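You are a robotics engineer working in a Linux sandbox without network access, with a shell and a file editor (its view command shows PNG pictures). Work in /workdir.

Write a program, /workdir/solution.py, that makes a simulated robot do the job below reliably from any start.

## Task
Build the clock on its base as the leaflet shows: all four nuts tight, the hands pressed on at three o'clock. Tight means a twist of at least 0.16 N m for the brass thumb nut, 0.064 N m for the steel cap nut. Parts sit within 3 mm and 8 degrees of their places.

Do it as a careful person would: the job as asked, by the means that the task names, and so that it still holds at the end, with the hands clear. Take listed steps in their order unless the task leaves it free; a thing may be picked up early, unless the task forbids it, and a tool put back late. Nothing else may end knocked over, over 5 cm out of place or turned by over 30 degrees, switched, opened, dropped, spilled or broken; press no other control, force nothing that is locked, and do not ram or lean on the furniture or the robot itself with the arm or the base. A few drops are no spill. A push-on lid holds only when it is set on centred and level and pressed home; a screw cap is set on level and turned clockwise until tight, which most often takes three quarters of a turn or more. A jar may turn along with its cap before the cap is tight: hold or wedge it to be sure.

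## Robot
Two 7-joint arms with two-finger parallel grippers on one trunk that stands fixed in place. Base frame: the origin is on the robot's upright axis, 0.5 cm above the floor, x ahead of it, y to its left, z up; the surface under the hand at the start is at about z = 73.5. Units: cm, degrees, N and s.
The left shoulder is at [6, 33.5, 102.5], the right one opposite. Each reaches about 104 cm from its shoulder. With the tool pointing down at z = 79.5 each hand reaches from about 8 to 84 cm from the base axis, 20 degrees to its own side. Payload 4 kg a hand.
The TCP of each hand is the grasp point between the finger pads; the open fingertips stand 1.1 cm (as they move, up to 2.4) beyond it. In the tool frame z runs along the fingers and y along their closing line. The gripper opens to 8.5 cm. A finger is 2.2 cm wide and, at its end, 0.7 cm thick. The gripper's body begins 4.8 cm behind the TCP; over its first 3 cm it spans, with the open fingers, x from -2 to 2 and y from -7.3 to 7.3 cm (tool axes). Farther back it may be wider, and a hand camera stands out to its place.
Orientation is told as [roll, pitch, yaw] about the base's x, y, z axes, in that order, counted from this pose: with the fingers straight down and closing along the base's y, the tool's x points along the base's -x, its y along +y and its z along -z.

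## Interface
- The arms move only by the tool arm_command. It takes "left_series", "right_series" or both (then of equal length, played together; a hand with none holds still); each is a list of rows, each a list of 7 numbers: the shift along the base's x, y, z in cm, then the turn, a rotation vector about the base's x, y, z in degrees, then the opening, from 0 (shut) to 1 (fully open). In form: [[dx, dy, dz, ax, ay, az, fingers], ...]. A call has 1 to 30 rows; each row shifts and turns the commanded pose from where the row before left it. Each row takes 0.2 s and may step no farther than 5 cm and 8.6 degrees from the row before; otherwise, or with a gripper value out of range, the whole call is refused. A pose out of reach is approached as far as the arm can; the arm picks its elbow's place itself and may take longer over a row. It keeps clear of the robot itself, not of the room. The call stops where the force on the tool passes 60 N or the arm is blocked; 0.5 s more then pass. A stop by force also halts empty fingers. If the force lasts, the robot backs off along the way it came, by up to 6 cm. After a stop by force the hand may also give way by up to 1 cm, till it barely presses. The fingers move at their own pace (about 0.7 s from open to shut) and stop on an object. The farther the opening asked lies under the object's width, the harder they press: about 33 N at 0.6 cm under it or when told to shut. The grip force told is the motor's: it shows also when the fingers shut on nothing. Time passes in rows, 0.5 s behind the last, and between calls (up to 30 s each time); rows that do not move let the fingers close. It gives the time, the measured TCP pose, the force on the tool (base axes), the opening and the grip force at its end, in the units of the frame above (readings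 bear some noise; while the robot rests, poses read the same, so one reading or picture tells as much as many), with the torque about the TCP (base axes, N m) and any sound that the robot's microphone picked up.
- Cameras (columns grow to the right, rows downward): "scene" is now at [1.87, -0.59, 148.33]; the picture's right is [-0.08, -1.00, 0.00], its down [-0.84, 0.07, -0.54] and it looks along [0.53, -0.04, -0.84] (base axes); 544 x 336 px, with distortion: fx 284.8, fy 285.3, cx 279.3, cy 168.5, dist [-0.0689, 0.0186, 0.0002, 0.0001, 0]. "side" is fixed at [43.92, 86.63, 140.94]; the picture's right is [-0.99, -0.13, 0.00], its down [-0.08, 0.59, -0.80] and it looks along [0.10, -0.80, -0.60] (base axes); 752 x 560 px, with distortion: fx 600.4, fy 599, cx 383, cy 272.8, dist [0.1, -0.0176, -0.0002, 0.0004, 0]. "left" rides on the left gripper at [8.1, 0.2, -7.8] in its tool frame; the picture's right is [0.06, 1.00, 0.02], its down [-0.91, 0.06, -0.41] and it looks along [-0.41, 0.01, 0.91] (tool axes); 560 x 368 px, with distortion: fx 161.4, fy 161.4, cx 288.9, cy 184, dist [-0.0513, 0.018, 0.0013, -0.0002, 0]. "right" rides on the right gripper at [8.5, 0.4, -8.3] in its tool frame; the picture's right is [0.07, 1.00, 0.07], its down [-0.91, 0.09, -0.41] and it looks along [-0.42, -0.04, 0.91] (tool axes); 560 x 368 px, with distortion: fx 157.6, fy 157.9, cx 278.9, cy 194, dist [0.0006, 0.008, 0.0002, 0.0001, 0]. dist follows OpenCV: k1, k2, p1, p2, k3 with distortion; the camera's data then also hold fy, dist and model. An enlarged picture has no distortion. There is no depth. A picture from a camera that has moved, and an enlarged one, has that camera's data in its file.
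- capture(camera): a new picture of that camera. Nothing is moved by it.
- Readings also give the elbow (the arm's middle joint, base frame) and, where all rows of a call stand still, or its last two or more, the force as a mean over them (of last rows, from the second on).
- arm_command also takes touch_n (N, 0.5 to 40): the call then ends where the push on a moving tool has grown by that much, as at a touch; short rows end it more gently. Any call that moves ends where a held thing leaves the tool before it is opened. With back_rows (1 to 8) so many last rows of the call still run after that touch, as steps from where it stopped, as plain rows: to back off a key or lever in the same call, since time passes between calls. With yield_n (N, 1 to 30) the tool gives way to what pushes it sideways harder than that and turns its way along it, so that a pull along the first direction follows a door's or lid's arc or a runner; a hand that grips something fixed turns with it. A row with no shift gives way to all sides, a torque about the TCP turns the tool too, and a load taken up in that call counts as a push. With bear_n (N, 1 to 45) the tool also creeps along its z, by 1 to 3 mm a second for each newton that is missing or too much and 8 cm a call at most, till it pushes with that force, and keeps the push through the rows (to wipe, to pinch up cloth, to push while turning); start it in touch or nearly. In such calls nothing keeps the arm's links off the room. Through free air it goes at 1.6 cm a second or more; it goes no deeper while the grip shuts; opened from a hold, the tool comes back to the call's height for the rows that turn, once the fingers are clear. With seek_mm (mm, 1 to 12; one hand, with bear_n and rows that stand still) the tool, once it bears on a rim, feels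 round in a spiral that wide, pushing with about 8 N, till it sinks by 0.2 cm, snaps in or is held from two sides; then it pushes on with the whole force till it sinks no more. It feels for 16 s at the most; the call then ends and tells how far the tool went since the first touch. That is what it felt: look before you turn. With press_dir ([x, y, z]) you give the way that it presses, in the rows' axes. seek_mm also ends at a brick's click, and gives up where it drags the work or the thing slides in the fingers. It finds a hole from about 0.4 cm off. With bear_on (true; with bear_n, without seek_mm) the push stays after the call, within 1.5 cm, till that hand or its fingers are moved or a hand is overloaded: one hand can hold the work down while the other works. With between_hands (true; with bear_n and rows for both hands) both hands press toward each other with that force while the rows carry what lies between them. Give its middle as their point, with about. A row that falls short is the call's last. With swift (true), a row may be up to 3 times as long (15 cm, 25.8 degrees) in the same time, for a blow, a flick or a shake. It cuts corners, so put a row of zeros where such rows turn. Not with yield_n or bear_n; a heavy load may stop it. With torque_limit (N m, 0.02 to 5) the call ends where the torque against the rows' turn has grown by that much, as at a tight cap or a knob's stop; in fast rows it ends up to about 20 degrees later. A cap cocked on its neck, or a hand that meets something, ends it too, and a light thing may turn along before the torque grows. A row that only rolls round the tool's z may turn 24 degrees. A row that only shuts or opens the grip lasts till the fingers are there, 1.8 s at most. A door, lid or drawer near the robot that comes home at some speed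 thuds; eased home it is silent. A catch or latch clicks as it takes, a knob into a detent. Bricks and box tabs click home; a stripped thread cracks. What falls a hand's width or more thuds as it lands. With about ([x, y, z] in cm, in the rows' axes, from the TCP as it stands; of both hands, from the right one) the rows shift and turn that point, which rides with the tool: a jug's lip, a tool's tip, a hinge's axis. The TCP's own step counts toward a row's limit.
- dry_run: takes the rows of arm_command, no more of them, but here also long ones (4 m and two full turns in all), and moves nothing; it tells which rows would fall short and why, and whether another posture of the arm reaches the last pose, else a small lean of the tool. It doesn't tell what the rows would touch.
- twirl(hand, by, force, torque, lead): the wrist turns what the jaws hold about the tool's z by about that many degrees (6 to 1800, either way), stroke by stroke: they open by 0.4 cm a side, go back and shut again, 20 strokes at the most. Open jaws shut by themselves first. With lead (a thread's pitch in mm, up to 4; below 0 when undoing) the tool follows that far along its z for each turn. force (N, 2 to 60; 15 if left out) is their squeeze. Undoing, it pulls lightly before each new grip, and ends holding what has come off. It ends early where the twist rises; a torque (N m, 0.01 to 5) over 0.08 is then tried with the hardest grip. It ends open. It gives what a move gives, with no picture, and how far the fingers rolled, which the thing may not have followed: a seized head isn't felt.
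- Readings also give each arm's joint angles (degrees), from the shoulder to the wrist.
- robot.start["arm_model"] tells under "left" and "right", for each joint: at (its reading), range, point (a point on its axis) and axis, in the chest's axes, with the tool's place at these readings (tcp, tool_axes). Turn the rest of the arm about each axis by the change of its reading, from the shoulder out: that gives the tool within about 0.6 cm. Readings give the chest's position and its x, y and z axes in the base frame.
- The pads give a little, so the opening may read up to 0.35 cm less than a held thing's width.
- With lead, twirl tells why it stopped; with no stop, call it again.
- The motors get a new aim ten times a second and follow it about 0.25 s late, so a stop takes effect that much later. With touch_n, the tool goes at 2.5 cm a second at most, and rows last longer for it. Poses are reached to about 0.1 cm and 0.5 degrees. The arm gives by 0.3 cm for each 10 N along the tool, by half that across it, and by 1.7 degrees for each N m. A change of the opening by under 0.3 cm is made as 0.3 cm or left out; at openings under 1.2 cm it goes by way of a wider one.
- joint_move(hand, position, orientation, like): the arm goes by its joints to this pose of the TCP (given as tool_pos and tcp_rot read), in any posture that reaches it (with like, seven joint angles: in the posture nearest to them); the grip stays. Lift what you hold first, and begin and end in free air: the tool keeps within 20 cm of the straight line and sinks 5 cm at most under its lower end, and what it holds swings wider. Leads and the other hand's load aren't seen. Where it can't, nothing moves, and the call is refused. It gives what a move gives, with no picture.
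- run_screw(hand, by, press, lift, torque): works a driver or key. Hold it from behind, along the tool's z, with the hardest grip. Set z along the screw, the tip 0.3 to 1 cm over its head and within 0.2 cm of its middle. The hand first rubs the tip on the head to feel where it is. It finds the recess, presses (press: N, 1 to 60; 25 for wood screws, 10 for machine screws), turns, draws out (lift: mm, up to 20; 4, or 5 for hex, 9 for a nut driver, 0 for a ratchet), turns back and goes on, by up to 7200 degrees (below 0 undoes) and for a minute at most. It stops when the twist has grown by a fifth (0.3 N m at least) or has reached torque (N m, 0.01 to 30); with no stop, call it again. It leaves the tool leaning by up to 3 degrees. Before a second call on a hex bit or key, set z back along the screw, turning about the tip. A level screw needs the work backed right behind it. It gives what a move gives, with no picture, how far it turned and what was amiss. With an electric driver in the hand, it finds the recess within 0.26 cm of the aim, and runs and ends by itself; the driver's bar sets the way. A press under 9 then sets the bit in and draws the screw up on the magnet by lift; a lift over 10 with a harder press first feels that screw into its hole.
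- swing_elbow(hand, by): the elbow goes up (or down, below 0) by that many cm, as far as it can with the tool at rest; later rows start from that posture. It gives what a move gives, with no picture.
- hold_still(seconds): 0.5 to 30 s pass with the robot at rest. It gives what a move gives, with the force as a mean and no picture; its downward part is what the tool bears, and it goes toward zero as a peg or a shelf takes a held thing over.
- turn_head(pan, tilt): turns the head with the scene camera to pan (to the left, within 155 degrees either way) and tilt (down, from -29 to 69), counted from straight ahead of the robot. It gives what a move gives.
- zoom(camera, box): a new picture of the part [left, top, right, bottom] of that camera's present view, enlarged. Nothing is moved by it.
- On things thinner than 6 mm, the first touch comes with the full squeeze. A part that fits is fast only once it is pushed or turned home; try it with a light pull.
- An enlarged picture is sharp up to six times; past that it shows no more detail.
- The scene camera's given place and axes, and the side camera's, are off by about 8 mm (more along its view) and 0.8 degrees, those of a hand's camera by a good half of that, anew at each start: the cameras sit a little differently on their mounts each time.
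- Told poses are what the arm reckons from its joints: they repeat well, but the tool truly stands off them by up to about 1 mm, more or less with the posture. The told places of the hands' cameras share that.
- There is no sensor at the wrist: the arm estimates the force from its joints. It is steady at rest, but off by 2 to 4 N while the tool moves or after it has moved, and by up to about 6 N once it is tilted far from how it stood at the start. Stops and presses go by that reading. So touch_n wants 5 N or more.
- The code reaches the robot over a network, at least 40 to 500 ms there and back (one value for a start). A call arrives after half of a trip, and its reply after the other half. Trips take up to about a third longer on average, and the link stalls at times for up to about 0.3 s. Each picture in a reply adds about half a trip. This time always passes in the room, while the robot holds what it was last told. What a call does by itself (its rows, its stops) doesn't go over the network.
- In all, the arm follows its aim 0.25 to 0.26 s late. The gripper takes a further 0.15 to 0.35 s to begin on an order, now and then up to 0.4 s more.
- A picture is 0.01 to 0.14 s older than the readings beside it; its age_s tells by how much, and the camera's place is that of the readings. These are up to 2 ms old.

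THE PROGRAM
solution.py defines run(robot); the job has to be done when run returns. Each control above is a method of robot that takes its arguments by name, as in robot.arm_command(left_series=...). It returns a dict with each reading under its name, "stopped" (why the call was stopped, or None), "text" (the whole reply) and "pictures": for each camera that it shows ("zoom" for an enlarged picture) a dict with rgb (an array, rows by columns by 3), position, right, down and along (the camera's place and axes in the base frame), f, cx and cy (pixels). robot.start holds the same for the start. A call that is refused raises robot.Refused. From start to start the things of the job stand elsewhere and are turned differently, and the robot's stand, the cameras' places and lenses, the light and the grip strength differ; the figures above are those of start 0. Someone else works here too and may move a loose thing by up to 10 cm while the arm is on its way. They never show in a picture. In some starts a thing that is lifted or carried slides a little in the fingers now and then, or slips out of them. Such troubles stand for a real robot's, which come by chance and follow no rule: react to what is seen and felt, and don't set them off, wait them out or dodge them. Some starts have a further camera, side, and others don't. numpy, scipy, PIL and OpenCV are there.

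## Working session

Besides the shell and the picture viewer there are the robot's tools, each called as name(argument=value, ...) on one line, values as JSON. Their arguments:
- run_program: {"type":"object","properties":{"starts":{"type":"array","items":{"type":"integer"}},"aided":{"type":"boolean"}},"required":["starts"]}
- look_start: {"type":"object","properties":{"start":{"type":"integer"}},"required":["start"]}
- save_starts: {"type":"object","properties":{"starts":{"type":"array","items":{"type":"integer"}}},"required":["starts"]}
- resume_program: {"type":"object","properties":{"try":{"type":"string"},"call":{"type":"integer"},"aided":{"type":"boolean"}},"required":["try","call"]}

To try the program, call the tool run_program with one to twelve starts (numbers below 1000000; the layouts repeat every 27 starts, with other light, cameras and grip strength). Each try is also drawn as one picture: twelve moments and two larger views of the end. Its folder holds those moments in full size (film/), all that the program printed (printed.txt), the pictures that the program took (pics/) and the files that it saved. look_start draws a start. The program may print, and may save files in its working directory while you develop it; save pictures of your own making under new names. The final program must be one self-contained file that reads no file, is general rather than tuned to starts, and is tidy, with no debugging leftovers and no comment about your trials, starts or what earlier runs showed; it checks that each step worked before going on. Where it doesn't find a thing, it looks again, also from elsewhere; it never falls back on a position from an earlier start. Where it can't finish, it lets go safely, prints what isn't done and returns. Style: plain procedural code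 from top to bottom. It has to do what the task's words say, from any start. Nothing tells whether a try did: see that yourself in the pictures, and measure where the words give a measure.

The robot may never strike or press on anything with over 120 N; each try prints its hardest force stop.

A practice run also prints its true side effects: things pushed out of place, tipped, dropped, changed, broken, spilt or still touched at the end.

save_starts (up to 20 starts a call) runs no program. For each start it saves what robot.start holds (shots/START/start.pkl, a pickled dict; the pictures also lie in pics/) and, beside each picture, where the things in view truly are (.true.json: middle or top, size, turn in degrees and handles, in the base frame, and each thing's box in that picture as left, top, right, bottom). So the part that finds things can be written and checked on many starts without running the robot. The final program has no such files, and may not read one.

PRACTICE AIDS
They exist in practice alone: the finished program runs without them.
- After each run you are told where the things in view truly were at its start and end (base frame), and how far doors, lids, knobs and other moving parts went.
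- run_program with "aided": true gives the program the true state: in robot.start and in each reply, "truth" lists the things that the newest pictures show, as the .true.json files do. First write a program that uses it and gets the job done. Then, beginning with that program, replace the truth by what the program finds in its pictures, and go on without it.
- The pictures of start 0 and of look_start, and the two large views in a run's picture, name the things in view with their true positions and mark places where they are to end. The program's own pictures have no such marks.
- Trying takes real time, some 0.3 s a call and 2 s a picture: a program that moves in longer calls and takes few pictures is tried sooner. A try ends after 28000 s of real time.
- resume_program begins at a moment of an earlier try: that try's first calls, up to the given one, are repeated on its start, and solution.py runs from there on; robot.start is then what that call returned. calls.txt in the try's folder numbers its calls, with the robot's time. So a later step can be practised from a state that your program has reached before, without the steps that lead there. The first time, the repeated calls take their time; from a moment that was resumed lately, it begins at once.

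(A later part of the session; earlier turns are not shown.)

```bash
cd /workdir && cat src/20_vision.py src/30_base.py
```

```text
# ---------------------------------------------------------------- pictures

def make_view(picture, mount, fingers=(), red=1.0):
    """A picture with its camera's data; `fingers` are sets of corners of solids that hide what is behind them."""
    u, _, vt = np.linalg.svd(np.column_stack([picture['right'], picture['down'], picture['along']]))
    rgb = np.uint8(np.minimum(picture['rgb'] * [red, 1, 1], 255).round())
    view = mounted(SimpleNamespace(
        rgb=rgb, told=(np.array(picture['position'], float), u @ vt), dist=picture.get('dist'),
        focal=np.array([picture['f'], picture.get('fy', picture['f'])]),
        middle=np.array([picture['cx'], picture['cy']]), size=np.array(picture['rgb'].shape[1::-1]), layers={}), mount)
    view.clear = np.ones(view.rgb.shape[:2], np.float32)
    for corners in fingers:
        cv2.fillConvexPoly(view.clear, cv2.convexHull(project(view, corners).round().astype(np.int32)), 0)
    view.gx, view.gy = gradients(view.rgb, view.clear, 1.0)
    return view


def gradients(rgb, clear, blur):
    soft = cv2.GaussianBlur(np.sqrt(rgb.astype(np.float32) + 4), (0, 0), blur)
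    return [cv2.Sobel(soft, cv2.CV_32F, *order) * clear[..., None] / 8 for order in ((1, 0), (0, 1))]


def mounted(view, mount):
    """The view with its camera shifted and turned, in the camera's own axes, from where it is told to be."""
    origin, axes = chain(view.told, (mount[:3], rodrigues(mount[3:])))
    return SimpleNamespace(**{**vars(view), 'origin': origin, 'axes': axes})


def camera_of(view):
    """A view's camera data without its pixels."""
    return SimpleNamespace(**{name: value for name, value in vars(view).items()
                              if name not in ('rgb', 'clear', 'gx', 'gy', 'layers')})


def project(view, points):
    local = (np.asarray(points, float) - view.origin) @ view.axes
    xy = local[..., :2] / np.maximum(local[..., 2:], 0.5)
    if view.dist is not None:
        k1, k2, p1, p2, k3 = view.dist
        r2 = np.minimum((xy * xy).sum(-1, keepdims=True), 8)
        xy = xy * (1 + r2 * (k1 + r2 * (k2 + r2 * k3)) + 2 * (xy @ [[p2], [p1]])) + r2 * [p2, p1]
    return xy * view.focal + view.middle


def sight(view, pixels):
    """Unit rays through pixels."""
    xy = (np.asarray(pixels, float) - view.middle) / view.focal
    if view.dist is not None:
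        xy = cv2.undistortPointsIter(xy.reshape(-1, 1, 2), LEVEL, np.array(view.dist, float), None, None,
                                     (cv2.TERM_CRITERIA_COUNT, 30, 0)).reshape(xy.shape)
    rays = np.concatenate([xy, np.ones_like(xy[..., :1])], -1) @ view.axes.T
    return rays / norm(rays, axis=-1, keepdims=True)


def at_height(view, pixels, z):
    rays = sight(view, pixels)
    return view.origin + rays * (z - view.origin[2]) / np.minimum(rays[..., 2:], -0.05)


def pixels_per_cm(view, point):
    return view.focal[0] / max(1.0, (point - view.origin) @ view.axes[:, 2])


def sample(image, pixels):
    pixels = np.asarray(pixels, np.float32)
    values = cv2.remap(image, pixels.reshape(-1, pixels.shape[-2], 2), None, cv2.INTER_LINEAR)
    return values.reshape(pixels.shape[:-1] + image.shape[2:])


def outline(view, form, pose):
    """The edges of a shape that the camera can see, as points with their tangents."""
    eye = (view.origin - pose[0]) @ pose[1]
    edges = form.edges
    if len(form.drums):
        x, y, radius, low, high = form.drums.T
        toward = np.arctan2(eye[1] - y, eye[0] - x)
        half = np.arccos(radius / np.maximum(np.hypot(eye[0] - x, eye[1] - y), radius))
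        sides = [np.column_stack([x + radius * np.cos(a), y + radius * np.sin(a), low + (high - low) * k,
                                  0 * x, 0 * x, 1 + 0 * x])[half > 1.2]
                 for a in (toward - half, toward + half) for k in (0.2, 0.4, 0.6, 0.8)]
        edges = np.vstack([edges] + sides)
        start, ray = edges[:, None, :3], (eye - edges[:, :3])[:, None]
        offset = start[..., :2] - form.drums[:, :2]
        ends = np.sort([(z - start[..., 2]) / ray[..., 2] for z in (low + 0.01, high - 0.01)], axis=0)
        nearest = -(offset * ray[..., :2]).sum(-1) / ((ray[..., :2] ** 2).sum(-1) + 1e-9)
        nearest = np.clip(nearest, np.maximum(ends[0], 0), ends[1])
        hidden = (ends[1] > 0) & (norm(offset + nearest[..., None] * ray[..., :2], axis=-1) < radius - 0.01)
        edges = edges[~hidden.any(1)]
    return np.hstack([placed(pose, edges[:, :3]), edges[:, 3:] @ pose[1].T])


def edge_pixels(view, edges):
    """Where edge points fall in the picture, and their normals there."""
    pixels = project(view, edges[:, :3])
    along = project(view, edges[:, :3] + 0.01 * edges[:, 3:]) - pixels
    return pixels, along[:, ::-1] * [1, -1] / (norm(along, axis=1, keepdims=True) + 1e-12)


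def across(gx, gy, nx, ny):
    """By how much the colour changes faster across an edge than along it."""
    return np.maximum(norm(gx * nx + gy * ny, axis=-1) - norm(gx * ny - gy * nx, axis=-1), 0)


def ramp(value, low, high):
    return np.clip((value - low) / (high - low), 0, 1)


def layers_of(view, shrink):
    """Edge strength in eight directions, then how well each pixel suits each colour name."""
    if shrink not in view.layers:
        rgb, clear = [cv2.resize(image, None, fx=1 / shrink, fy=1 / shrink, interpolation=cv2.INTER_AREA)
                      for image in (view.rgb, view.clear)]
        clear = cv2.erode(clear, np.ones((3, 3)))
        gx, gy = gradients(rgb, clear, 0.7)
        strength = np.array([across(gx, gy, float(np.cos(a)), float(np.sin(a))) for a in np.arange(8) * np.pi / 8])
        r, g, b = np.log(cv2.GaussianBlur(rgb.astype(np.float32), (0, 0), 0.6) + 6).transpose(2, 0, 1)
        light = np.maximum(r, g) - np.percentile(g[clear >= clear.max()], 60)
        yellow = ramp(g - b - 0.8 * (r - g), 0.12, 0.3)
        brass = yellow * ramp(r - g, 0.02, 0.1)
        copper = (1 - 0.7 * yellow) * ramp(r - g, 0.22, 0.34)
        steel = ramp(abs(r - b), 0.45, 0.25) * ramp(light, -1.0, -0.6)
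        black = ramp(light, -0.35, -0.8)
        hole = ramp(cv2.morphologyEx(light, cv2.MORPH_BLACKHAT, np.ones((17, 17))), 0.15, 0.5)
        pale = ramp(abs(r - b), 0.6, 0.4) * ramp(r - np.percentile(r, 30), 0.25, 0.5)
        colours = np.array([brass, copper, steel, black, hole, pale, 1 - brass, 1 - black, 1 - pale]) * clear
        view.layers[shrink] = np.pad(np.concatenate([strength / (strength + 0.3), colours]),
                                     ((0, 0), (MARGIN, MARGIN), (MARGIN, MARGIN))).astype(np.float32)
    return view.layers[shrink]


MARGIN = 90


def search(view, form, pose, reach, detail=14):
    """Slides a shape up to `reach` cm over the picture, seen at about `detail` pixels a cm; gives (score, pose)."""
    edges = outline(view, form, pose)
    middle = edges[:, :3].mean(0)
    scale = pixels_per_cm(view, middle)
    shrink = max(1, round(scale / detail))
    layers = layers_of(view, shrink)
    half = int(min(reach * scale / shrink + 1, MARGIN / 2 - 1))
    windows = np.lib.stride_tricks.sliding_window_view(layers, (2 * half + 1,) * 2, axis=(1, 2))

    def mean_of(layer, pixels):
        corner = np.round((pixels + 0.5) / shrink - 0.5).astype(int) + MARGIN - half
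        column, row = np.clip(corner, 0, np.array(windows.shape[2:0:-1]) - 1).T
        return windows[layer, row, column].mean(0)

    pixels, normals = edge_pixels(view, edges)
    score = mean_of(np.round(np.arctan2(normals[:, 1], normals[:, 0]) * 8 / np.pi).astype(int) % 8, pixels)
    for colour, points in form.patches:
        score *= 0.2 + 0.8 * mean_of(colour, project(view, placed(pose, points)))
    row, column = np.unravel_index(score.argmax(), score.shape)
    found = at_height(view, project(view, middle) + shrink * np.array([column - half, row - half]), middle[2])
    return float(score[row, column]), (pose[0] + found - middle, pose[1])


def scan(view, form, cells, reach):
    """Searches for a shape round each cell where its main colour shows; gives the best (score, pose) for each."""
    colour, points = form.patches[0]
    size = int(2 * reach * max(pixels_per_cm(view, cell) for cell in cells)) + 1
    near = cv2.dilate(layers_of(view, 1)[colour], np.ones((size, size)))
    results = {}
    for stance in form.stances:
        likely = sample(near, project(view, cells[:, None] + placed(stance, points)) + MARGIN).mean(1) > 0.6
        for k in np.flatnonzero(likely):
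            results.setdefault(k, []).append(search(view, form, shifted(stance, cells[k]), reach))
    return [best_of(tries) for tries in results.values()]


def snap(view, edges, spread):
    """The nearest clear edge in the picture for each edge point: its pixel, normal and weight."""
    pixels, normals = edge_pixels(view, edges)
    steps = np.arange(-int(6 * spread + 2), int(6 * spread + 2) + 1) * 0.5
    probes = pixels[:, None] + steps[:, None] * normals[:, None]
    s = across(sample(view.gx, probes), sample(view.gy, probes), normals[:, None, :1], normals[:, None, 1:])
    mid = s[:, 1:-1]
    weight = (mid >= s[:, :-2]) * (mid > s[:, 2:]) * mid / (mid + 0.15) * np.exp(-0.5 * (steps[1:-1] / spread) ** 2)
    rows, best = np.arange(len(s)), weight.argmax(1)
    a, b, c = s[rows, best], s[rows, best + 1], s[rows, best + 2]
    shift = steps[best + 1] + 0.25 * np.clip((c - a) / np.maximum(2 * b - a - c, 1e-6), -1, 1)
    return pixels + shift[:, None] * normals, normals, weight[rows, best]


def agreement(view, form, pose):
    """How well the visible part of a shape's outline lies on edges of the picture, from 0 to 1."""
    edges = outline(view, form, pose)
    seen = sample(view.clear, project(view, edges[:, :3]))
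    return float((snap(view, edges, 1.5)[2] * seen).sum() / max(seen.sum(), 0.4 * len(seen)))


def nudged(pose, change, pivot):
    """The pose shifted by change[:3] and turned by change[3:] about a point of its own."""
    axes = rodrigues(change[3:]) @ pose[1]
    return pose[0] + change[:3] + (pose[1] - axes) @ pivot, axes


def refine(views, form, pose, doubt, spreads=(4, 3, 2, 1.5, 1.2)):
    """Fits a shape's pose to the edges in the views; `doubt` is how far each shift and turn may be off."""
    pivot = form.edges[:, :3].mean(0)
    change, prior = np.zeros(6), np.diag(1 / np.square(doubt))
    for spread in spreads:
        now = nudged(pose, change, pivot)
        slopes, misses, weights = [], [], []
        for view in views:
            edges = outline(view, form, now)
            local = placed(inverse(now), edges[:, :3])
            found, normals, weight = snap(view, edges, spread)
            off = np.array([((project(view, placed(nudged(pose, change + d, pivot), local)) - found) * normals).sum(1)
                            for d in 1e-4 * np.eye(7, 6, -1)])
            slopes.append((off[1:] - off[0]).T / 1e-4)
            misses.append(off[0])
            weights.append(weight)
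        slope, miss, weight, step = np.vstack(slopes), np.concatenate(misses), np.concatenate(weights), np.zeros(6)
        for _ in range(4):
            w = weight / (1 + ((miss + slope @ step) / (0.6 * spread)) ** 2)
            step = np.linalg.solve(slope.T @ (slope * w[:, None]) + prior, -slope.T @ (w * miss) - prior @ change)
        change = change + step
    pose = nudged(pose, change, pivot)
    return np.mean([agreement(view, form, pose) for view in views]), pose


def best_of(results):
    return max(results, key=lambda result: result[0], default=(0.0, None))


def ranked(results, least=0.0):
    return sorted((result for result in results if result[0] >= least), key=lambda result: -result[0])


def crossing(views, points):
    """Where the views' lines of sight to their points pass nearest one another, and how far they miss that place."""
    sideways = [LEVEL - np.outer(ray, ray) / (ray @ ray) for ray in (p - view.origin for view, p in zip(views, points))]
    place = np.linalg.solve(sum(sideways) + 1e-3 * LEVEL, sum(map(np.dot, sideways, points)) + 1e-3 * points[0])
    return place, max(norm(matrix @ (place - p)) for matrix, p in zip(sideways, points))


def recognise(views, form, poses, reach):
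    """Of poses that may each be off by up to `reach`, fits the likeliest to all views; gives the best (score, pose)."""
    tries = []
    for pose in poses:
        scores, found = zip(*(search(view, form, pose, reach) for view in views))
        middle = pose[1] @ form.edges[:, :3].mean(0)
        place, miss = crossing(views, [p + middle for p, _ in found])
        tries.append((np.mean(scores) / (1 + (miss / 0.5) ** 2), (place - middle, pose[1])))
    fits = [refine(views, form, pose, [0.2, 0.2, 0.3, 0.1, 0.1, 0.1], (8, 6, 4, 3, 2, 1.5, 1.2))
            for _, pose in ranked(tries)[:16]]
    return best_of((score * ramp(np.mean([search(view, form, pose, 0)[0] for view in views]), -0.4, 0.6), pose)
                   for score, pose in fits)


def lens(job, camera, pose=None):
    """A camera's whole view from where it stands now, or with the tool at a pose, to aim by."""
    view = job.lenses[camera]
    if camera in SIDE:
        view.told = chain(pose or tool(job, camera), job.brackets[camera])
    return mounted(view, job.mounts[camera])


def in_frame(view, points):
    pixels = project(view, points)
    return ((pixels > 4) & (pixels < view.size - 4)).all(1)


def screened(job, view, point):
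    """Whether the leaflet stands between the camera and a point."""
    return cdist(np.linspace(view.origin, point, 12), job.leaflet).min(initial=9) < 2.5


def look(job, camera, box=None):
    if box is None:
        picture = job.robot.capture(camera=camera)['pictures'][camera]
    else:
        picture = job.robot.zoom(camera=camera, box=[int(round(x)) for x in box])['pictures']['zoom']
    fingers = []
    if camera in SIDE:
        solids = gripper_solids(job.reading[camera + '_opening'])[:4]
        fingers = [placed(tool(job, camera), corners * [1, side, 1]) for corners in solids for side in (-1, 1)]
    return make_view(picture, job.mounts[camera], fingers, job.reds[camera])


def look_round(job, pan, tilt):
    job.reading = job.robot.turn_head(pan=pan, tilt=tilt)
    view = look(job, 'scene')
    job.lenses['scene'] = camera_of(view)
    return view


def look_at(job, camera, points, rim):
    """An enlarged view of these points and `rim` cm round them."""
    wide = lens(job, camera)
    pixels, margin = project(wide, points), rim * pixels_per_cm(wide, points.mean(0))
    low, high = np.clip([pixels.min(0) - margin, pixels.max(0) + margin], 0, wide.size)
    size = wide.size * max(((high - low) / wide.size).max(), 1 / 6)
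    corner = np.clip((low + high - size) / 2, 0, wide.size - size)
    return look(job, camera, [*corner, *(corner + size)] if size[0] < 0.85 * wide.size[0] else None)


def close_ups(job, camera, points, rim):
    """Fully enlarged views that between them show the points, each with the indices of its own."""
    wide = lens(job, camera)
    pixels = project(wide, points)
    todo = np.flatnonzero(in_frame(wide, points))
    while len(todo):
        first = todo[pixels[todo, 0].argmin()]
        span = np.maximum(wide.size / 6 - 2 * rim * pixels_per_cm(wide, points[first]), 1)
        corners = [pixels[first] - span * [0.01, part] for part in np.linspace(0.01, 0.99, 7)]
        group = max((todo[((pixels[todo] >= c) & (pixels[todo] <= c + span)).all(1)] for c in corners), key=len)
        yield look_at(job, camera, points[group], rim), group
        todo = np.setdiff1d(todo, group)


# ---------------------------------------------------------------- the base and the cameras' mounts

def pin_tip(base, name):
    return placed(base, PINS[name][:3])


def sight_pins(job, hand, base, names, reach):
    """The tips of these pins that the hand's camera shows clearly, as (view, name, pixel)."""
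    tips = np.array([pin_tip(base, name) for name in names]).reshape(-1, 3)
    sightings = []
    for view, group in close_ups(job, hand, tips, 0.8 + reach):
        for k in group:
            if sample(view.clear, project(view, tips[k] + circle(0.5, 0, 8)[:, :3])).min() > 0.5:
                _, pose = search(view, SHAPES['pin'], (tips[k], LEVEL), reach, 50)
                score, pose = refine([view], SHAPES['pin'], pose, [0.1, 0.1] + [1e-4] * 4, (2, 1.5, 1))
                if score > 0.4:
                    sightings.append((camera_of(view), names[k], project(view, pose[0])))
    return sightings


def adjust(sightings, mount, base, mount_doubt, base_doubt):
    """The camera mount and base pose that explain the sightings best, and each sighting's miss in cm."""
    def state(x):
        return mount + x[:6], (base[0] + x[6:9], about_z(x[9]) @ base[1])

    def misses(x):
        new_mount, new_base = state(x)
        views = {id(view): mounted(view, new_mount) for view, _, _ in sightings}
        return np.array([(project(views[id(view)], pin_tip(new_base, name)) - pixel)
                         / pixels_per_cm(view, pin_tip(base, name)) for view, name, pixel in sightings])

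    doubt = np.concatenate([mount_doubt, base_doubt])
    x = np.zeros(10)
    for tolerance in (1.0, 0.2, 0.07, 0.05):
        weight = 1 / np.hypot(1, norm(misses(x), axis=1, keepdims=True) / tolerance)
        x = least_squares(lambda y: np.append(misses(y) * weight / 0.04, y / doubt), x, x_scale=doubt).x
    return *state(x), norm(misses(x), axis=1)


MOUNT_DOUBT = np.array([0.5, 0.5, 0.5, 0.012, 0.012, 0.012])


def apparent_base(view, base, reach, turns):
    """The base's pose as this view shows it, whatever the error of the camera's place."""
    _, pose = best_of(search(view, SHAPES['base'], (base[0] + UP * rise, about_z(turn) @ base[1]), reach, 5)
                      for turn in turns for rise in (-1.4, -0.7, 0, 0.7, 1.4))
    return refine([view], SHAPES['base'], pose, [1, 1, 1, 0.02, 0.02, 0.03], (3, 2, 1.5, 1.2, 1))


def mount_from(view, apparent, true):
    """The mount with which a thing that appears at one pose is seen at its true one."""
    shift, turn = chain(chain(inverse(view.told), chain(true, inverse(apparent))), (view.origin, view.axes))
    return np.append(shift, Rotation.from_matrix(turn).as_rotvec())


def balance(job, camera, view, base):
    """Takes out the camera's colour cast by the brass of the base's plate."""
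    red, green, _ = np.median(sample(view.rgb, project(view, placed(base, SHAPES['base'].patches[0][1]))), 0) + 1
    job.reds[camera] = float(np.clip(job.reds[camera] * 1.26 * green / red, 0.8, 1.25))


def find_base(job, height):
    """The base's pose by the scene camera, though maybe the wrong way round."""
    for head in HEADS:
        view = look_round(job, *head)
        score, pose = best_of(scan(view, SHAPES['base'], grid([60, 0, height], 32, 48, 8).reshape(-1, 3), 5))
        if pose:
            view = look_at(job, 'scene', bulk('base', pose), 6)
            score, pose = best_of(apparent_base(view, turned(pose, half), 4, (-3, 0, 3)) for half in (0, 180))
        if score > 0.5:
            balance(job, 'scene', view, pose)
            return upright(pose)
    raise GiveUp('the base is not to be seen')


def lookout(job, hand, point, turn, tilt, offset=(0, 0)):
    """(cost, tool pose) for looking down at a point of the table from about this far beyond it and to its left."""
    ahead, stations = azimuth(hand, point), []
    for lean, out in product(range(0, 50, 5), range(-36, 16, 2)):
        axes = tool_axes(ahead - turn * SIDE[hand], lean)
        eye = point + about_z(ahead) @ [offset[0] + out, offset[1], 0]
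        pose = np.append((eye - axes @ job.brackets[hand][0])[:2], job.base[0][2] + 21 - lean / 25), axes
        cost = strain(hand, *pose) + 9 * crowding(room(job.leaflet, pose, WIDEST))
        view = lens(job, hand, pose)
        askance = max(0.0, norm(project(view, point) - view.middle) / view.focal[0] - 0.6)
        cost += 9 * askance + 20 * screened(job, view, point) if cost < np.inf else 0
        stations.append((cost + 0.3 * abs(out) + 0.1 * abs(tilt - lean), pose))
    return cheapest(stations)


def overview(job, hand, turn, tilt):
    """Brings the hand's camera over the base; gives the sightings of its pins once its way round is known."""
    travel(job, hand, lookout(job, hand, job.base[0], turn, tilt)[1])
    view = look_at(job, hand, bulk('base', job.base), 5)
    bases = [apparent_base(view, turned(job.base, half), 4, (-3, -1.5, 0, 1.5, 3))[1] for half in job.ways_round]
    sightings = [sight_pins(job, hand, base, list(PINS), 0.3) for base in bases]
    counts = [len(found) for found in sightings]
    if max(counts) >= 5:
        balance(job, hand, view, bases[np.argmax(counts)])
    if np.ptp(counts) >= 3:
        job.base, job.ways_round = turned(job.base, job.ways_round[np.argmax(counts)]), (0,)
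    return max(sightings, key=len) if len(job.ways_round) == 1 else []


def calibrate(job, hand):
    """Finds how the hand's camera truly sits, and the base with it, from the pins seen from five sides."""
    sightings = []
    for turn, tilt in 2 * ((-100, 5), (-45, 25), (0, 45), (45, 25), (100, 5)):
        found = overview(job, hand, turn, tilt)
        if len(found) >= 5:
            sightings.append(found)
            job.mounts[hand], job.base, misses = adjust(sum(sightings, []), np.zeros(6), job.base, MOUNT_DOUBT,
                                                        [3, 3, 3, 5])
            note('calibrate', hand, len(found), job.mounts[hand] * [1, 1, 1, 57, 57, 57], job.base[0], np.percentile(misses, [50, 90]))
            if len(sightings) >= 5 and np.median(misses) < 0.07:
                return
    raise GiveUp(f"the {hand} hand's camera does not show the pins of the base")


def follow_base(job):
    """Finds the base again by the scene camera, in case it has been moved."""
    view = look_at(job, 'scene', bulk('base', job.base), 12)
    score, pose = best_of(apparent_base(view, (place, job.base[1]), 5, range(-30, 31, 3))
                          for place in grid(job.base[0], 8, 8, 8).reshape(-1, 3))
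    note('follow', score, pose[0] - job.base[0])
    if score > 0.4 and norm(bulk('base', upright(pose)) - bulk('base', job.base), axis=1).max() > 0.7:
        job.base = at_height(view, project(view, pose[0]), job.base[0][2]), upright(pose)[1]


def align_scene_camera(job):
    view = look_at(job, 'scene', bulk('base', job.base), 6)
    score, apparent = apparent_base(view, job.base, 4, (-2, 0, 2))
    if score > 0.5:
        job.mounts['scene'] = mount_from(view, apparent, job.base)
```

```bash
cd /workdir && cat src/40_survey.py src/45_planning.py
```

```text
# ---------------------------------------------------------------- the table

def bare_table(view, points, base):
    """Which of these grid points show the bare table top, and which lie within the table's outline."""
    colour = sample(cv2.GaussianBlur(np.log(view.rgb.astype(np.float32) + 6), (0, 0), 0.8), project(view, points))
    tone = colour @ np.array([[0.15, 1, 0], [0, -1, 0.6], [0, 0, -0.6]], np.float32)
    away = abs(points - base[0])
    beside = (away[..., 0] < 15) & (away[..., 1] > 17) & (away[..., 1] < 45)
    like = norm(tone - np.median(tone[beside], 0), axis=-1) < 0.1
    smooth = cv2.morphologyEx(colour, cv2.MORPH_GRADIENT, np.ones((2, 2))).max(-1) < 0.09
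    _, labels = cv2.connectedComponents(cv2.morphologyEx(np.uint8(like & smooth), cv2.MORPH_OPEN, np.ones((3, 3))))
    bare = np.isin(labels, np.flatnonzero(np.bincount(labels[beside])[1:] > 0.1 * beside.sum()) + 1)
    within = cv2.fillConvexPoly(np.zeros(bare.shape, np.uint8), cv2.convexHull(cv2.findNonZero(np.uint8(bare))), 1)
    return bare, within > 0


def covered(view, things, points, rim):
    """Which points show within `rim` pixels of one of the things, each given by points on it."""
    mask = np.zeros(view.size[::-1], np.float32)
    for thing in things:
        hull = cv2.convexHull(project(view, thing).round().astype(np.int32))
        cv2.polylines(cv2.fillConvexPoly(mask, hull, 1), [hull], True, 1, 2 * rim + 1)
    return sample(mask, project(view, points)) > 0.5


def by_marks(view, pose, span):
    """The dial's pose, turned by up to `span` degrees to fit its hour ticks and the red mark on its y axis."""
    turns = np.arange(-span, span, 0.15)
    ticks = np.array([about_z(90 + 30 * hour) @ [r, 0, 1.5] for hour in range(12) for r in (7.38, 7.48, 7.58)])
    pixels = project(view, placed(pose, [ticks @ about_z(turn).T for turn in turns]))
    colour = sample(cv2.GaussianBlur(np.log(view.rgb.astype(np.float32) + 6), (0, 0), 1.0), pixels)
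    seen = sample(cv2.erode(view.clear, np.ones((9, 9))), pixels) > 0.99
    dark = np.clip(np.median(colour[seen, 1]) - colour[..., 1], -0.2, 0.8) * seen
    red = (colour[..., 0] - colour[..., 1]) * seen
    score = dark[:, 3:].sum(1) / (seen[:, 3:].sum(1) + 1) + np.minimum(red[:, :3], 0.5).mean(1)
    return pose[0], pose[1] @ about_z(turns[score.argmax()])


def spot(view, kind, pose, reach):
    """Finds a part within `reach` of a pose, however it is turned if it stands upright; gives (score, pose)."""
    form = form_of(kind, pose)
    poses = [shifted(stance, pose[0]) for stance in form.stances] if lean_of(pose[1]) < 1 else [pose]
    score, pose = best_of(search(view, form, start, reach) for start in poses)
    _, pose = refine([view], form, pose, [0.1, 0.1, 1e-3, 1e-4, 1e-4, 0.04])
    return score, by_marks(view, pose, 180) if kind == 'dial' else pose


def apart(kind, pose, things):
    return all(cdist(bulk(kind, pose)[:, :2], placed(other, SHAPES[name].patches[0][1])[:, :2]).min() > 0.4
               for name, other in things)


def weighed(job, view, kind, hints):
    """Hints of a lost part count for less where a known thing shows, and far from where it was lost."""
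    clock = np.vstack([bulk('base', job.base)] + [pin_tip(job.base, name) for name in PINS])
    known = [clock, *(bulk(part.kind, part.pose) for part in job.loose)] + [job.leaflet] * (len(job.leaflet) > 0)
    places = np.array([middle_of(kind, pose) for _, pose in hints] + [job.lost_at])
    weights = 0.6 + 0.4 * np.exp(-(norm((places - job.lost_at)[:, :2], axis=1) / 20) ** 2)
    weights *= np.where(covered(view, known, places, 1), 0.5, 1)
    return [(score * weight, pose) for (score, pose), weight in zip(hints, weights) if score > 0.2]


def survey(job, kinds, head=HEADS[0], missing=None):
    """Maps the table by the scene camera: the leaflet, the upright parts of these kinds, clutter and bare ground.

    Gives (score, pose) for whatever else looks like the missing kind, however it lies."""
    park(job)
    view = look_round(job, *head)
    if missing:
        follow_base(job)
    points = grid(job.base[0], 45, 85, 0.5)
    bare, within = bare_table(view, points, job.base)
    coarse = points[::16, ::16][within[::16, ::16]]
    found = []
    score, pose = best_of(scan(view, SHAPES['leaflet'], coarse, 5))
    if score > 0.3:
        job.leaflet = placed(pose, np.vstack([leaflet_border(inset) for inset in np.arange(0, 14, 2)])[:, :3])
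    fixed = [thing for thing in (bulk('base', job.base), job.leaflet) if len(thing)]
    results = {kind: scan(view, SHAPES[kind], coarse + 1.2 * UP * (kind == 'bridge'), 5)
               for kind in ('bridge', 'dial') if kind in (*kinds, missing)}
    for kind in set(results) - {missing}:
        score, pose = best_of(result for result in results[kind] if not covered(view, fixed, [result[1][0]], 0))
        if score > 0.25:
            found.append((kind, spot(look_at(job, 'scene', bulk(kind, pose), 2), kind, pose, 1.5)[1]))
    busy = cv2.dilate(cv2.erode(np.uint8(within), np.ones((5, 5))) & ~bare, np.ones((7, 7))) > 0
    cells = points[::6, ::6][busy[::6, ::6]]
    cells = cells[~covered(view, fixed + [bulk(*thing) for thing in found if thing[0] == 'bridge'], cells + UP, 0)]
    small = [kind for kind in SMALL_PARTS if kind in (*kinds, missing)]
    for close, group in close_ups(job, 'scene', cells, 4) if small else ():
        for kind in small:
            form = FALLEN[kind] if kind == missing else SHAPES[kind]
            results[kind] = results.get(kind, []) + scan(close, form, cells[group], 1.8)
    for kind in small:
        for score, pose in ranked(results.get(kind, []), 0.28):
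            wanted = sum(name == kind for name, _ in found) < kinds.count(kind)
            if wanted and apart(kind, pose, found) and not covered(view, fixed, [pose[0] + UP], 0):
                found.append((kind, pose))
                note('survey', kind, round(score, 2), pose[0], off_truth(job, kind, pose))
    job.loose = [SimpleNamespace(kind=kind, pose=pose, examined=False) for kind, pose in found]
    job.clutter = points[within & ~bare & ~covered(view, fixed + [bulk(*thing) for thing in found], points, 3)] + UP
    job.bare = points[::6, ::6][cv2.distanceTransform(np.uint8(bare), cv2.DIST_L2, 3)[::6, ::6] > 7]
    return weighed(job, view, missing, results.get(missing, []))


def view_from_above(job, place, points, rim):
    """A view of the points from over a place, by the hand that gets there best."""
    stations = {hand: lookout(job, hand, place, 0, 15) for hand in SIDE}
    hand = min(SIDE, key=lambda side: stations[side][0] + (side != job.at_work))
    job.opening[hand] = WIDEST
    travel(job, hand, stations[hand][1])
    return look_at(job, hand, points, rim)


def views_round(job, points, rim):
    """Views of the points from three sides, by the hand that gets there best."""
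    stations = {hand: [lookout(job, hand, points.mean(0), 0, 15, offset) for offset in ((2, 13), (-14, 0), (2, -13))]
                for hand in SIDE}
    hand = min(SIDE, key=lambda side: sum(cost for cost, _ in stations[side]) + (side != job.at_work))
    job.opening[hand], views = WIDEST, []
    for _, pose in stations[hand]:
        travel(job, hand, pose)
        views.append(look_at(job, hand, points, rim))
    return views


def examine(job, kind, pose):
    """Has a close look near a pose for a loose part, however it lies; gives (score, pose)."""
    form, middle = FALLEN[kind], middle_of(kind, pose)
    views = views_round(job, bulk(kind, pose), 3.5)
    poses = [shifted(stance, np.append((middle - middle_of(kind, stance))[:2], job.base[0][2] + 0.4))
             for stance in form.stances]
    score, pose = recognise(views, form, poses, 3)
    for pair in combinations(views, 2) if score < 0.33 else ():
        pair_score, seen = recognise(pair, form, poses, 3)
        score, pose = best_of([(score, pose), (pair_score - 0.12, seen)])
    pose = steadied(kind, pose, LEVEL, 3)
    pose = by_marks(views[0], pose, 180) if kind == 'dial' else pose
    gap = bulk(kind, pose)[:, 2].min() - job.base[0][2]
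    fitted = any(norm(chain(job.base, seat)[0] - pose[0]) < 1 for name, seat in job.fitted if name == kind)
    note('examine', kind, score, 'lean', lean_of(pose[1]), 'gap', gap, pose[0], off_truth(job, kind, pose), keep=(kind, pose, dict(job.mounts)))
    return score * (gap > -0.7 and not fitted), shifted(pose, -UP * min(gap, 0))


def enter(job, kind, pose):
    """Adds an examined part to the map."""
    job.loose.append(SimpleNamespace(kind=kind, pose=pose, examined=True))
    job.clutter = job.clutter[~covered(lens(job, 'scene'), [bulk(kind, pose)], job.clutter - UP, 3)]


def sweep(job, kind):
    """Looks by the hands' cameras on and beside the base, where the scene camera's view is poor."""
    results = []
    for place in placed(job.base, [(x, y, 1) for x, y in ((-10, 7), (10, 7), (10, -7), (-10, -7))]):
        cells = placed((place, job.base[1]), grid(0, 9, 6, 3).reshape(-1, 3))
        view = view_from_above(job, place, cells, 4)
        results += weighed(job, view, kind, scan(view, FALLEN[kind], cells, 1.8))
    return results


def search_for(job, kind):
    """Maps the table anew, and examines what may be parts of this kind until they are found."""
    kinds = [step.kind for step in STEPS[len(job.fitted):]]
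    for head in 2 * (HEADS[0], None, *HEADS[1:]):
        hints = survey(job, [other for other in kinds if other != kind], head, kind) if head else sweep(job, kind)
        tried, seen = [] if head == HEADS[0] else tried, []
        for _, pose in ranked(hints):
            if sum(score > 0.5 for score, _ in seen) == kinds.count(kind) or len(seen) == kinds.count(kind) + 4:
                break
            if all(norm(middle_of(kind, pose) - place) > 2.5 for place in tried):
                tried.append(middle_of(kind, pose))
                seen.append(examine(job, kind, pose))
        for _, pose in ranked(seen, 0.33)[:kinds.count(kind)]:
            if all(norm(pose[0] - part.pose[0]) > 1 for part in job.loose):
                enter(job, kind, pose)
        if any(part.kind == kind for part in job.loose):
            return
    raise GiveUp(f'the {kind} is not to be found')


# ---------------------------------------------------------------- choosing a hand and a hold

def holds(kind):
    """Ways to hold a part from above, as (cost, tool pose in the part's frame)."""
    height, width, depth = GRIPS[kind]
    places = [(0.0, (0, 0, 0), 0)]
    if kind == 'bridge':
        places = [(0.5 * abs(x) + 12 * z, (x, 0, z), heading)
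                  for z in (0, 0.38) for x in (0, -2.5, 2.5, -4, 4) for heading in (0, 180)]
    elif kind == 'dial':
        places = [(0.0, 6.58 * about_z(a)[:, 0], a + b) for a in range(0, 360, 10) for b in (-90, 90)]
    elif kind in POINTERS:
        places = [(0.0, (0, 0, 0), flat) for flat in np.arange(22.5, 360, 45)]
    for tilt, aside, cost in ((0, 0, 0), (0, 0.45, 0.6), (12, 0.3, 0.8), (22, 0.55, 1.3), (32, 0.7, 2), (37, 0.7, 2.6),
                              (42, 0.7, 3.2), (48, 0.7, 4.5)):
        for extra, place, heading in places:
            axes = tool_axes(heading, tilt)
            touch = place + UP * (height - depth + (1.1 - aside) * np.sin(np.radians(tilt)))
            yield cost + extra, (touch - axes @ [-aside, 0, fingertip(width)], axes)


def side_holds(kind):
    """Ways to hold a fallen part, across its axis or along it, as (cost, tool pose in the part's frame, width)."""
    point, width = SIDE_GRIPS[kind]
    height = GRIPS[kind][0]
    headings = range(0, 360, 90 if kind in HANDS else 180 if kind in POINTERS else 360)
    frames = [(point, about_z(heading), width) for heading in headings]
    if kind in (*HANDS, *TWIST):
        frames += [(UP * height / 2, rodrigues([side * np.pi / 2, 0, 0]), height) for side in (1, -1)]
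    for (point, frame, width), tilt in product(frames, range(-170, 181, 10)):
        axes = frame @ tool_axes(0, tilt)
        for aside, bite, cost in ((0, 1.1, 0), (0.3, 0.6, 0.3), (0.8, 0.5, 1), (0.8, 0.33, 2)):
            for side in (1, -1) if aside else (1,):
                hold = point - axes @ [side * aside, 0, fingertip(width) - bite], axes
                if room(bulk(kind, (np.zeros(3), LEVEL)), hold, width + 0.9) > 0.08:
                    yield 1 + cost, hold, width


def like_poses(kind, pose):
    """The poses in which a part looks the same as in this one."""
    step = 180 if kind == 'bridge' else 360 if kind == 'dial' or kind in POINTERS else 10
    return [(pose[0], pose[1] @ about_z(turn)) for turn in range(0, 360, step)]


def nearest_like(kind, pose, axes):
    """The pose, turned as near to these axes as the part's symmetry allows."""
    likes = like_poses(kind, pose)
    if len(likes) > 2:
        return pose[0], pose[1] @ about_z(bearing(axes[:, 0] @ pose[1]))
    return max(likes, key=lambda like: like[1][:, 0] @ axes[:, 0])


def load_of(kind, hold):
    return np.vstack([bulk(kind, inverse(hold))[::3], inverse(hold)[0]])


def reach_cost(job, hand, pose, load):
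    return (strain(hand, *pose) + strain(hand, *aloft(job, pose, load))) / 2 + 0.001 * abs(posture(hand, *pose)[0][6])


def cramp(job, around, pose, opening):
    """The cost of having the gripper at this pose, for its nearness to the table and the things on it."""
    cost = crowding(headroom(pose, opening, job.base[0][2]) + 0.02)
    if cost == np.inf:
        return cost
    return max(cost / 2, crowding(room(around, pose, opening))) + min(2.0, crowding(room(job.clutter, pose, opening)))


def ways_to_take(job, hand, kind, pose, hold, width, around):
    """Gives (cost, tool pose, opening) for each way to take the part from this pose."""
    load = load_of(kind, hold)
    for at in (chain(like, hold) for like in like_poses(kind, pose)):
        cost = reach_cost(job, hand, at, load) + 3 * abs(at[1][2, 1]) if at[1][2, 2] < -0.4 else np.inf
        for extra, play in ((0, 1.4), (0.5, 0.6)) if cost < np.inf else ():
            opening = min(width + play, WIDEST)
            yield cost + extra + cramp(job, around, at, opening), at, opening


def leaning(pose, hold, deg):
    """The part's pose leant toward one of the fingers that hold it."""
    return pose[0], pose[1] @ rodrigues(np.radians(deg) * np.cross(UP, hold[1][:, 1]))


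def ways_to_put(job, hand, kind, pose, hold, around, fall):
    """Gives (cost, tool pose, (drop, lean)) for each way to put the part there, letting go up to `fall` cm early."""
    load = load_of(kind, hold)
    for like, lean in product(like_poses(kind, pose), LEANS.get(kind, [0])):
        at = chain(leaning(like, hold, lean), hold)
        cost = reach_cost(job, hand, at, load) + 0.6 * abs(lean)
        for drop in (0, 0.7, 1.4, 2.1) if cost < np.inf else ():
            if abs(lean) / 20 <= drop <= fall:
                gap = room(around, shifted(at, UP * drop), GRIPS[kind][1] + 0.5)
                yield cost + drop + crowding(gap), at, (drop, lean)


def cheapest(ways):
    return min(ways, key=lambda way: way[0], default=(np.inf, None, None))


def plan(job, part, source, step):
    """The best way for one hand to bring a part from a pose to its pin."""
    kind, width = part.kind, GRIPS[part.kind][1]
    around, target = obstacles(job, part), chain(job.base, seat_of(step))
    best = SimpleNamespace(cost=np.inf, part=part)
    for cost, hold in holds(kind) if lean_of(source[1]) < 70 else ():
        for hand in SIDE if cost < best.cost else ():
            put_cost, put, manner = cheapest(ways_to_put(job, hand, kind, target, hold, around, step.fall))
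            if cost + put_cost < best.cost:
                take_cost, take, opening = cheapest(ways_to_take(job, hand, kind, source, hold, width, around))
                if cost + put_cost + take_cost < best.cost:
                    best = SimpleNamespace(cost=cost + put_cost + take_cost, part=part, hand=hand, hold=hold,
                                           width=width, take=take, opening=opening, put=put, rest=None)
                    best.drop, best.lean = manner
    return best


def rests(kind, hold, width):
    """Gives (cost, tilt, height) for each tool pose at which the held part meets the table; upright is cheapest."""
    points = bulk(kind, inverse(hold))
    for tilt in range(-44, 65, 2):
        axes = tool_axes(0, tilt)
        heights = points @ axes[2]
        cost = (lean_of(axes @ hold[1].T) / 25) ** 2 + 2 * (heights.mean() - heights.min())
        yield cost + crowding(headroom((-UP * heights.min(), axes), width, 0) + 0.02) / 2, tilt, -heights.min()


def ways_to_set_down(job, part, hand, hold, width):
    """Tool poses that leave the part on bare ground and as upright as can be, the best first."""
    around, load = obstacles(job, part), load_of(part.kind, hold)
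    extent = cdist(load, inverse(hold)[0][None]).max()
    space = cdist(job.bare[:, :2], np.vstack([around[::3], job.clutter[::3]])[:, :2]).min(1) - extent
    awkward = (0.1 * abs(norm((job.bare - SHOULDER[hand])[:, :2], axis=1) - 48) + 0.04 * abs(job.bare[:, 1])
               - 0.4 * np.minimum(space, 6) + 50 * np.maximum(1.5 - space, 0))
    ways = []
    for (cost, tilt, height), k in product(sorted(rests(part.kind, hold, width))[:7:3], np.argsort(awkward)[:40:4]):
        for heading in range(-150, 151, 30) if cost < np.inf else ():
            axes = tool_axes(azimuth(hand, job.bare[k]) + heading, tilt)
            at = job.bare[k] + UP * height - axes @ inverse(hold)[0] * [1, 1, 0], axes
            effort = cost + awkward[k] + reach_cost(job, hand, at, load)
            if effort < np.inf:
                ways.append((effort + cramp(job, around, at, min(width + 1, WIDEST)), at))
    return sorted((way for way in ways if way[0] < np.inf), key=lambda way: way[0])


def relay(job, part, step):
    """A way to move the part to bare ground so that it is then upright, or nearer to that, and within reach."""
    kind, around, takes = part.kind, obstacles(job, part), []
    options = [(*option, GRIPS[kind][1]) for option in holds(kind)]
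    options += list(side_holds(kind)) if lean_of(part.pose[1]) > 25 and kind in SIDE_GRIPS else []
    for (cost, hold, width), hand in product(options, SIDE):
        take_cost, take, opening = cheapest(ways_to_take(job, hand, kind, part.pose, hold, width, around))
        if take_cost < np.inf:
            takes.append(SimpleNamespace(cost=cost + take_cost + min(rests(kind, hold, width))[0], part=part,
                                         hand=hand, hold=hold, width=width, take=take, opening=opening, put=None))
    for way in sorted(takes, key=lambda way: way.cost)[:12]:
        for _, way.rest in ways_to_set_down(job, part, way.hand, way.hold, way.width)[:60:3]:
            after = chain(way.rest, inverse(way.hold))
            if lean_of(part.pose[1]) > 15 or plan(job, part, upright(after), step).cost < np.inf:
                return way
    raise GiveUp(f'the {kind} cannot be gripped where it lies')
```

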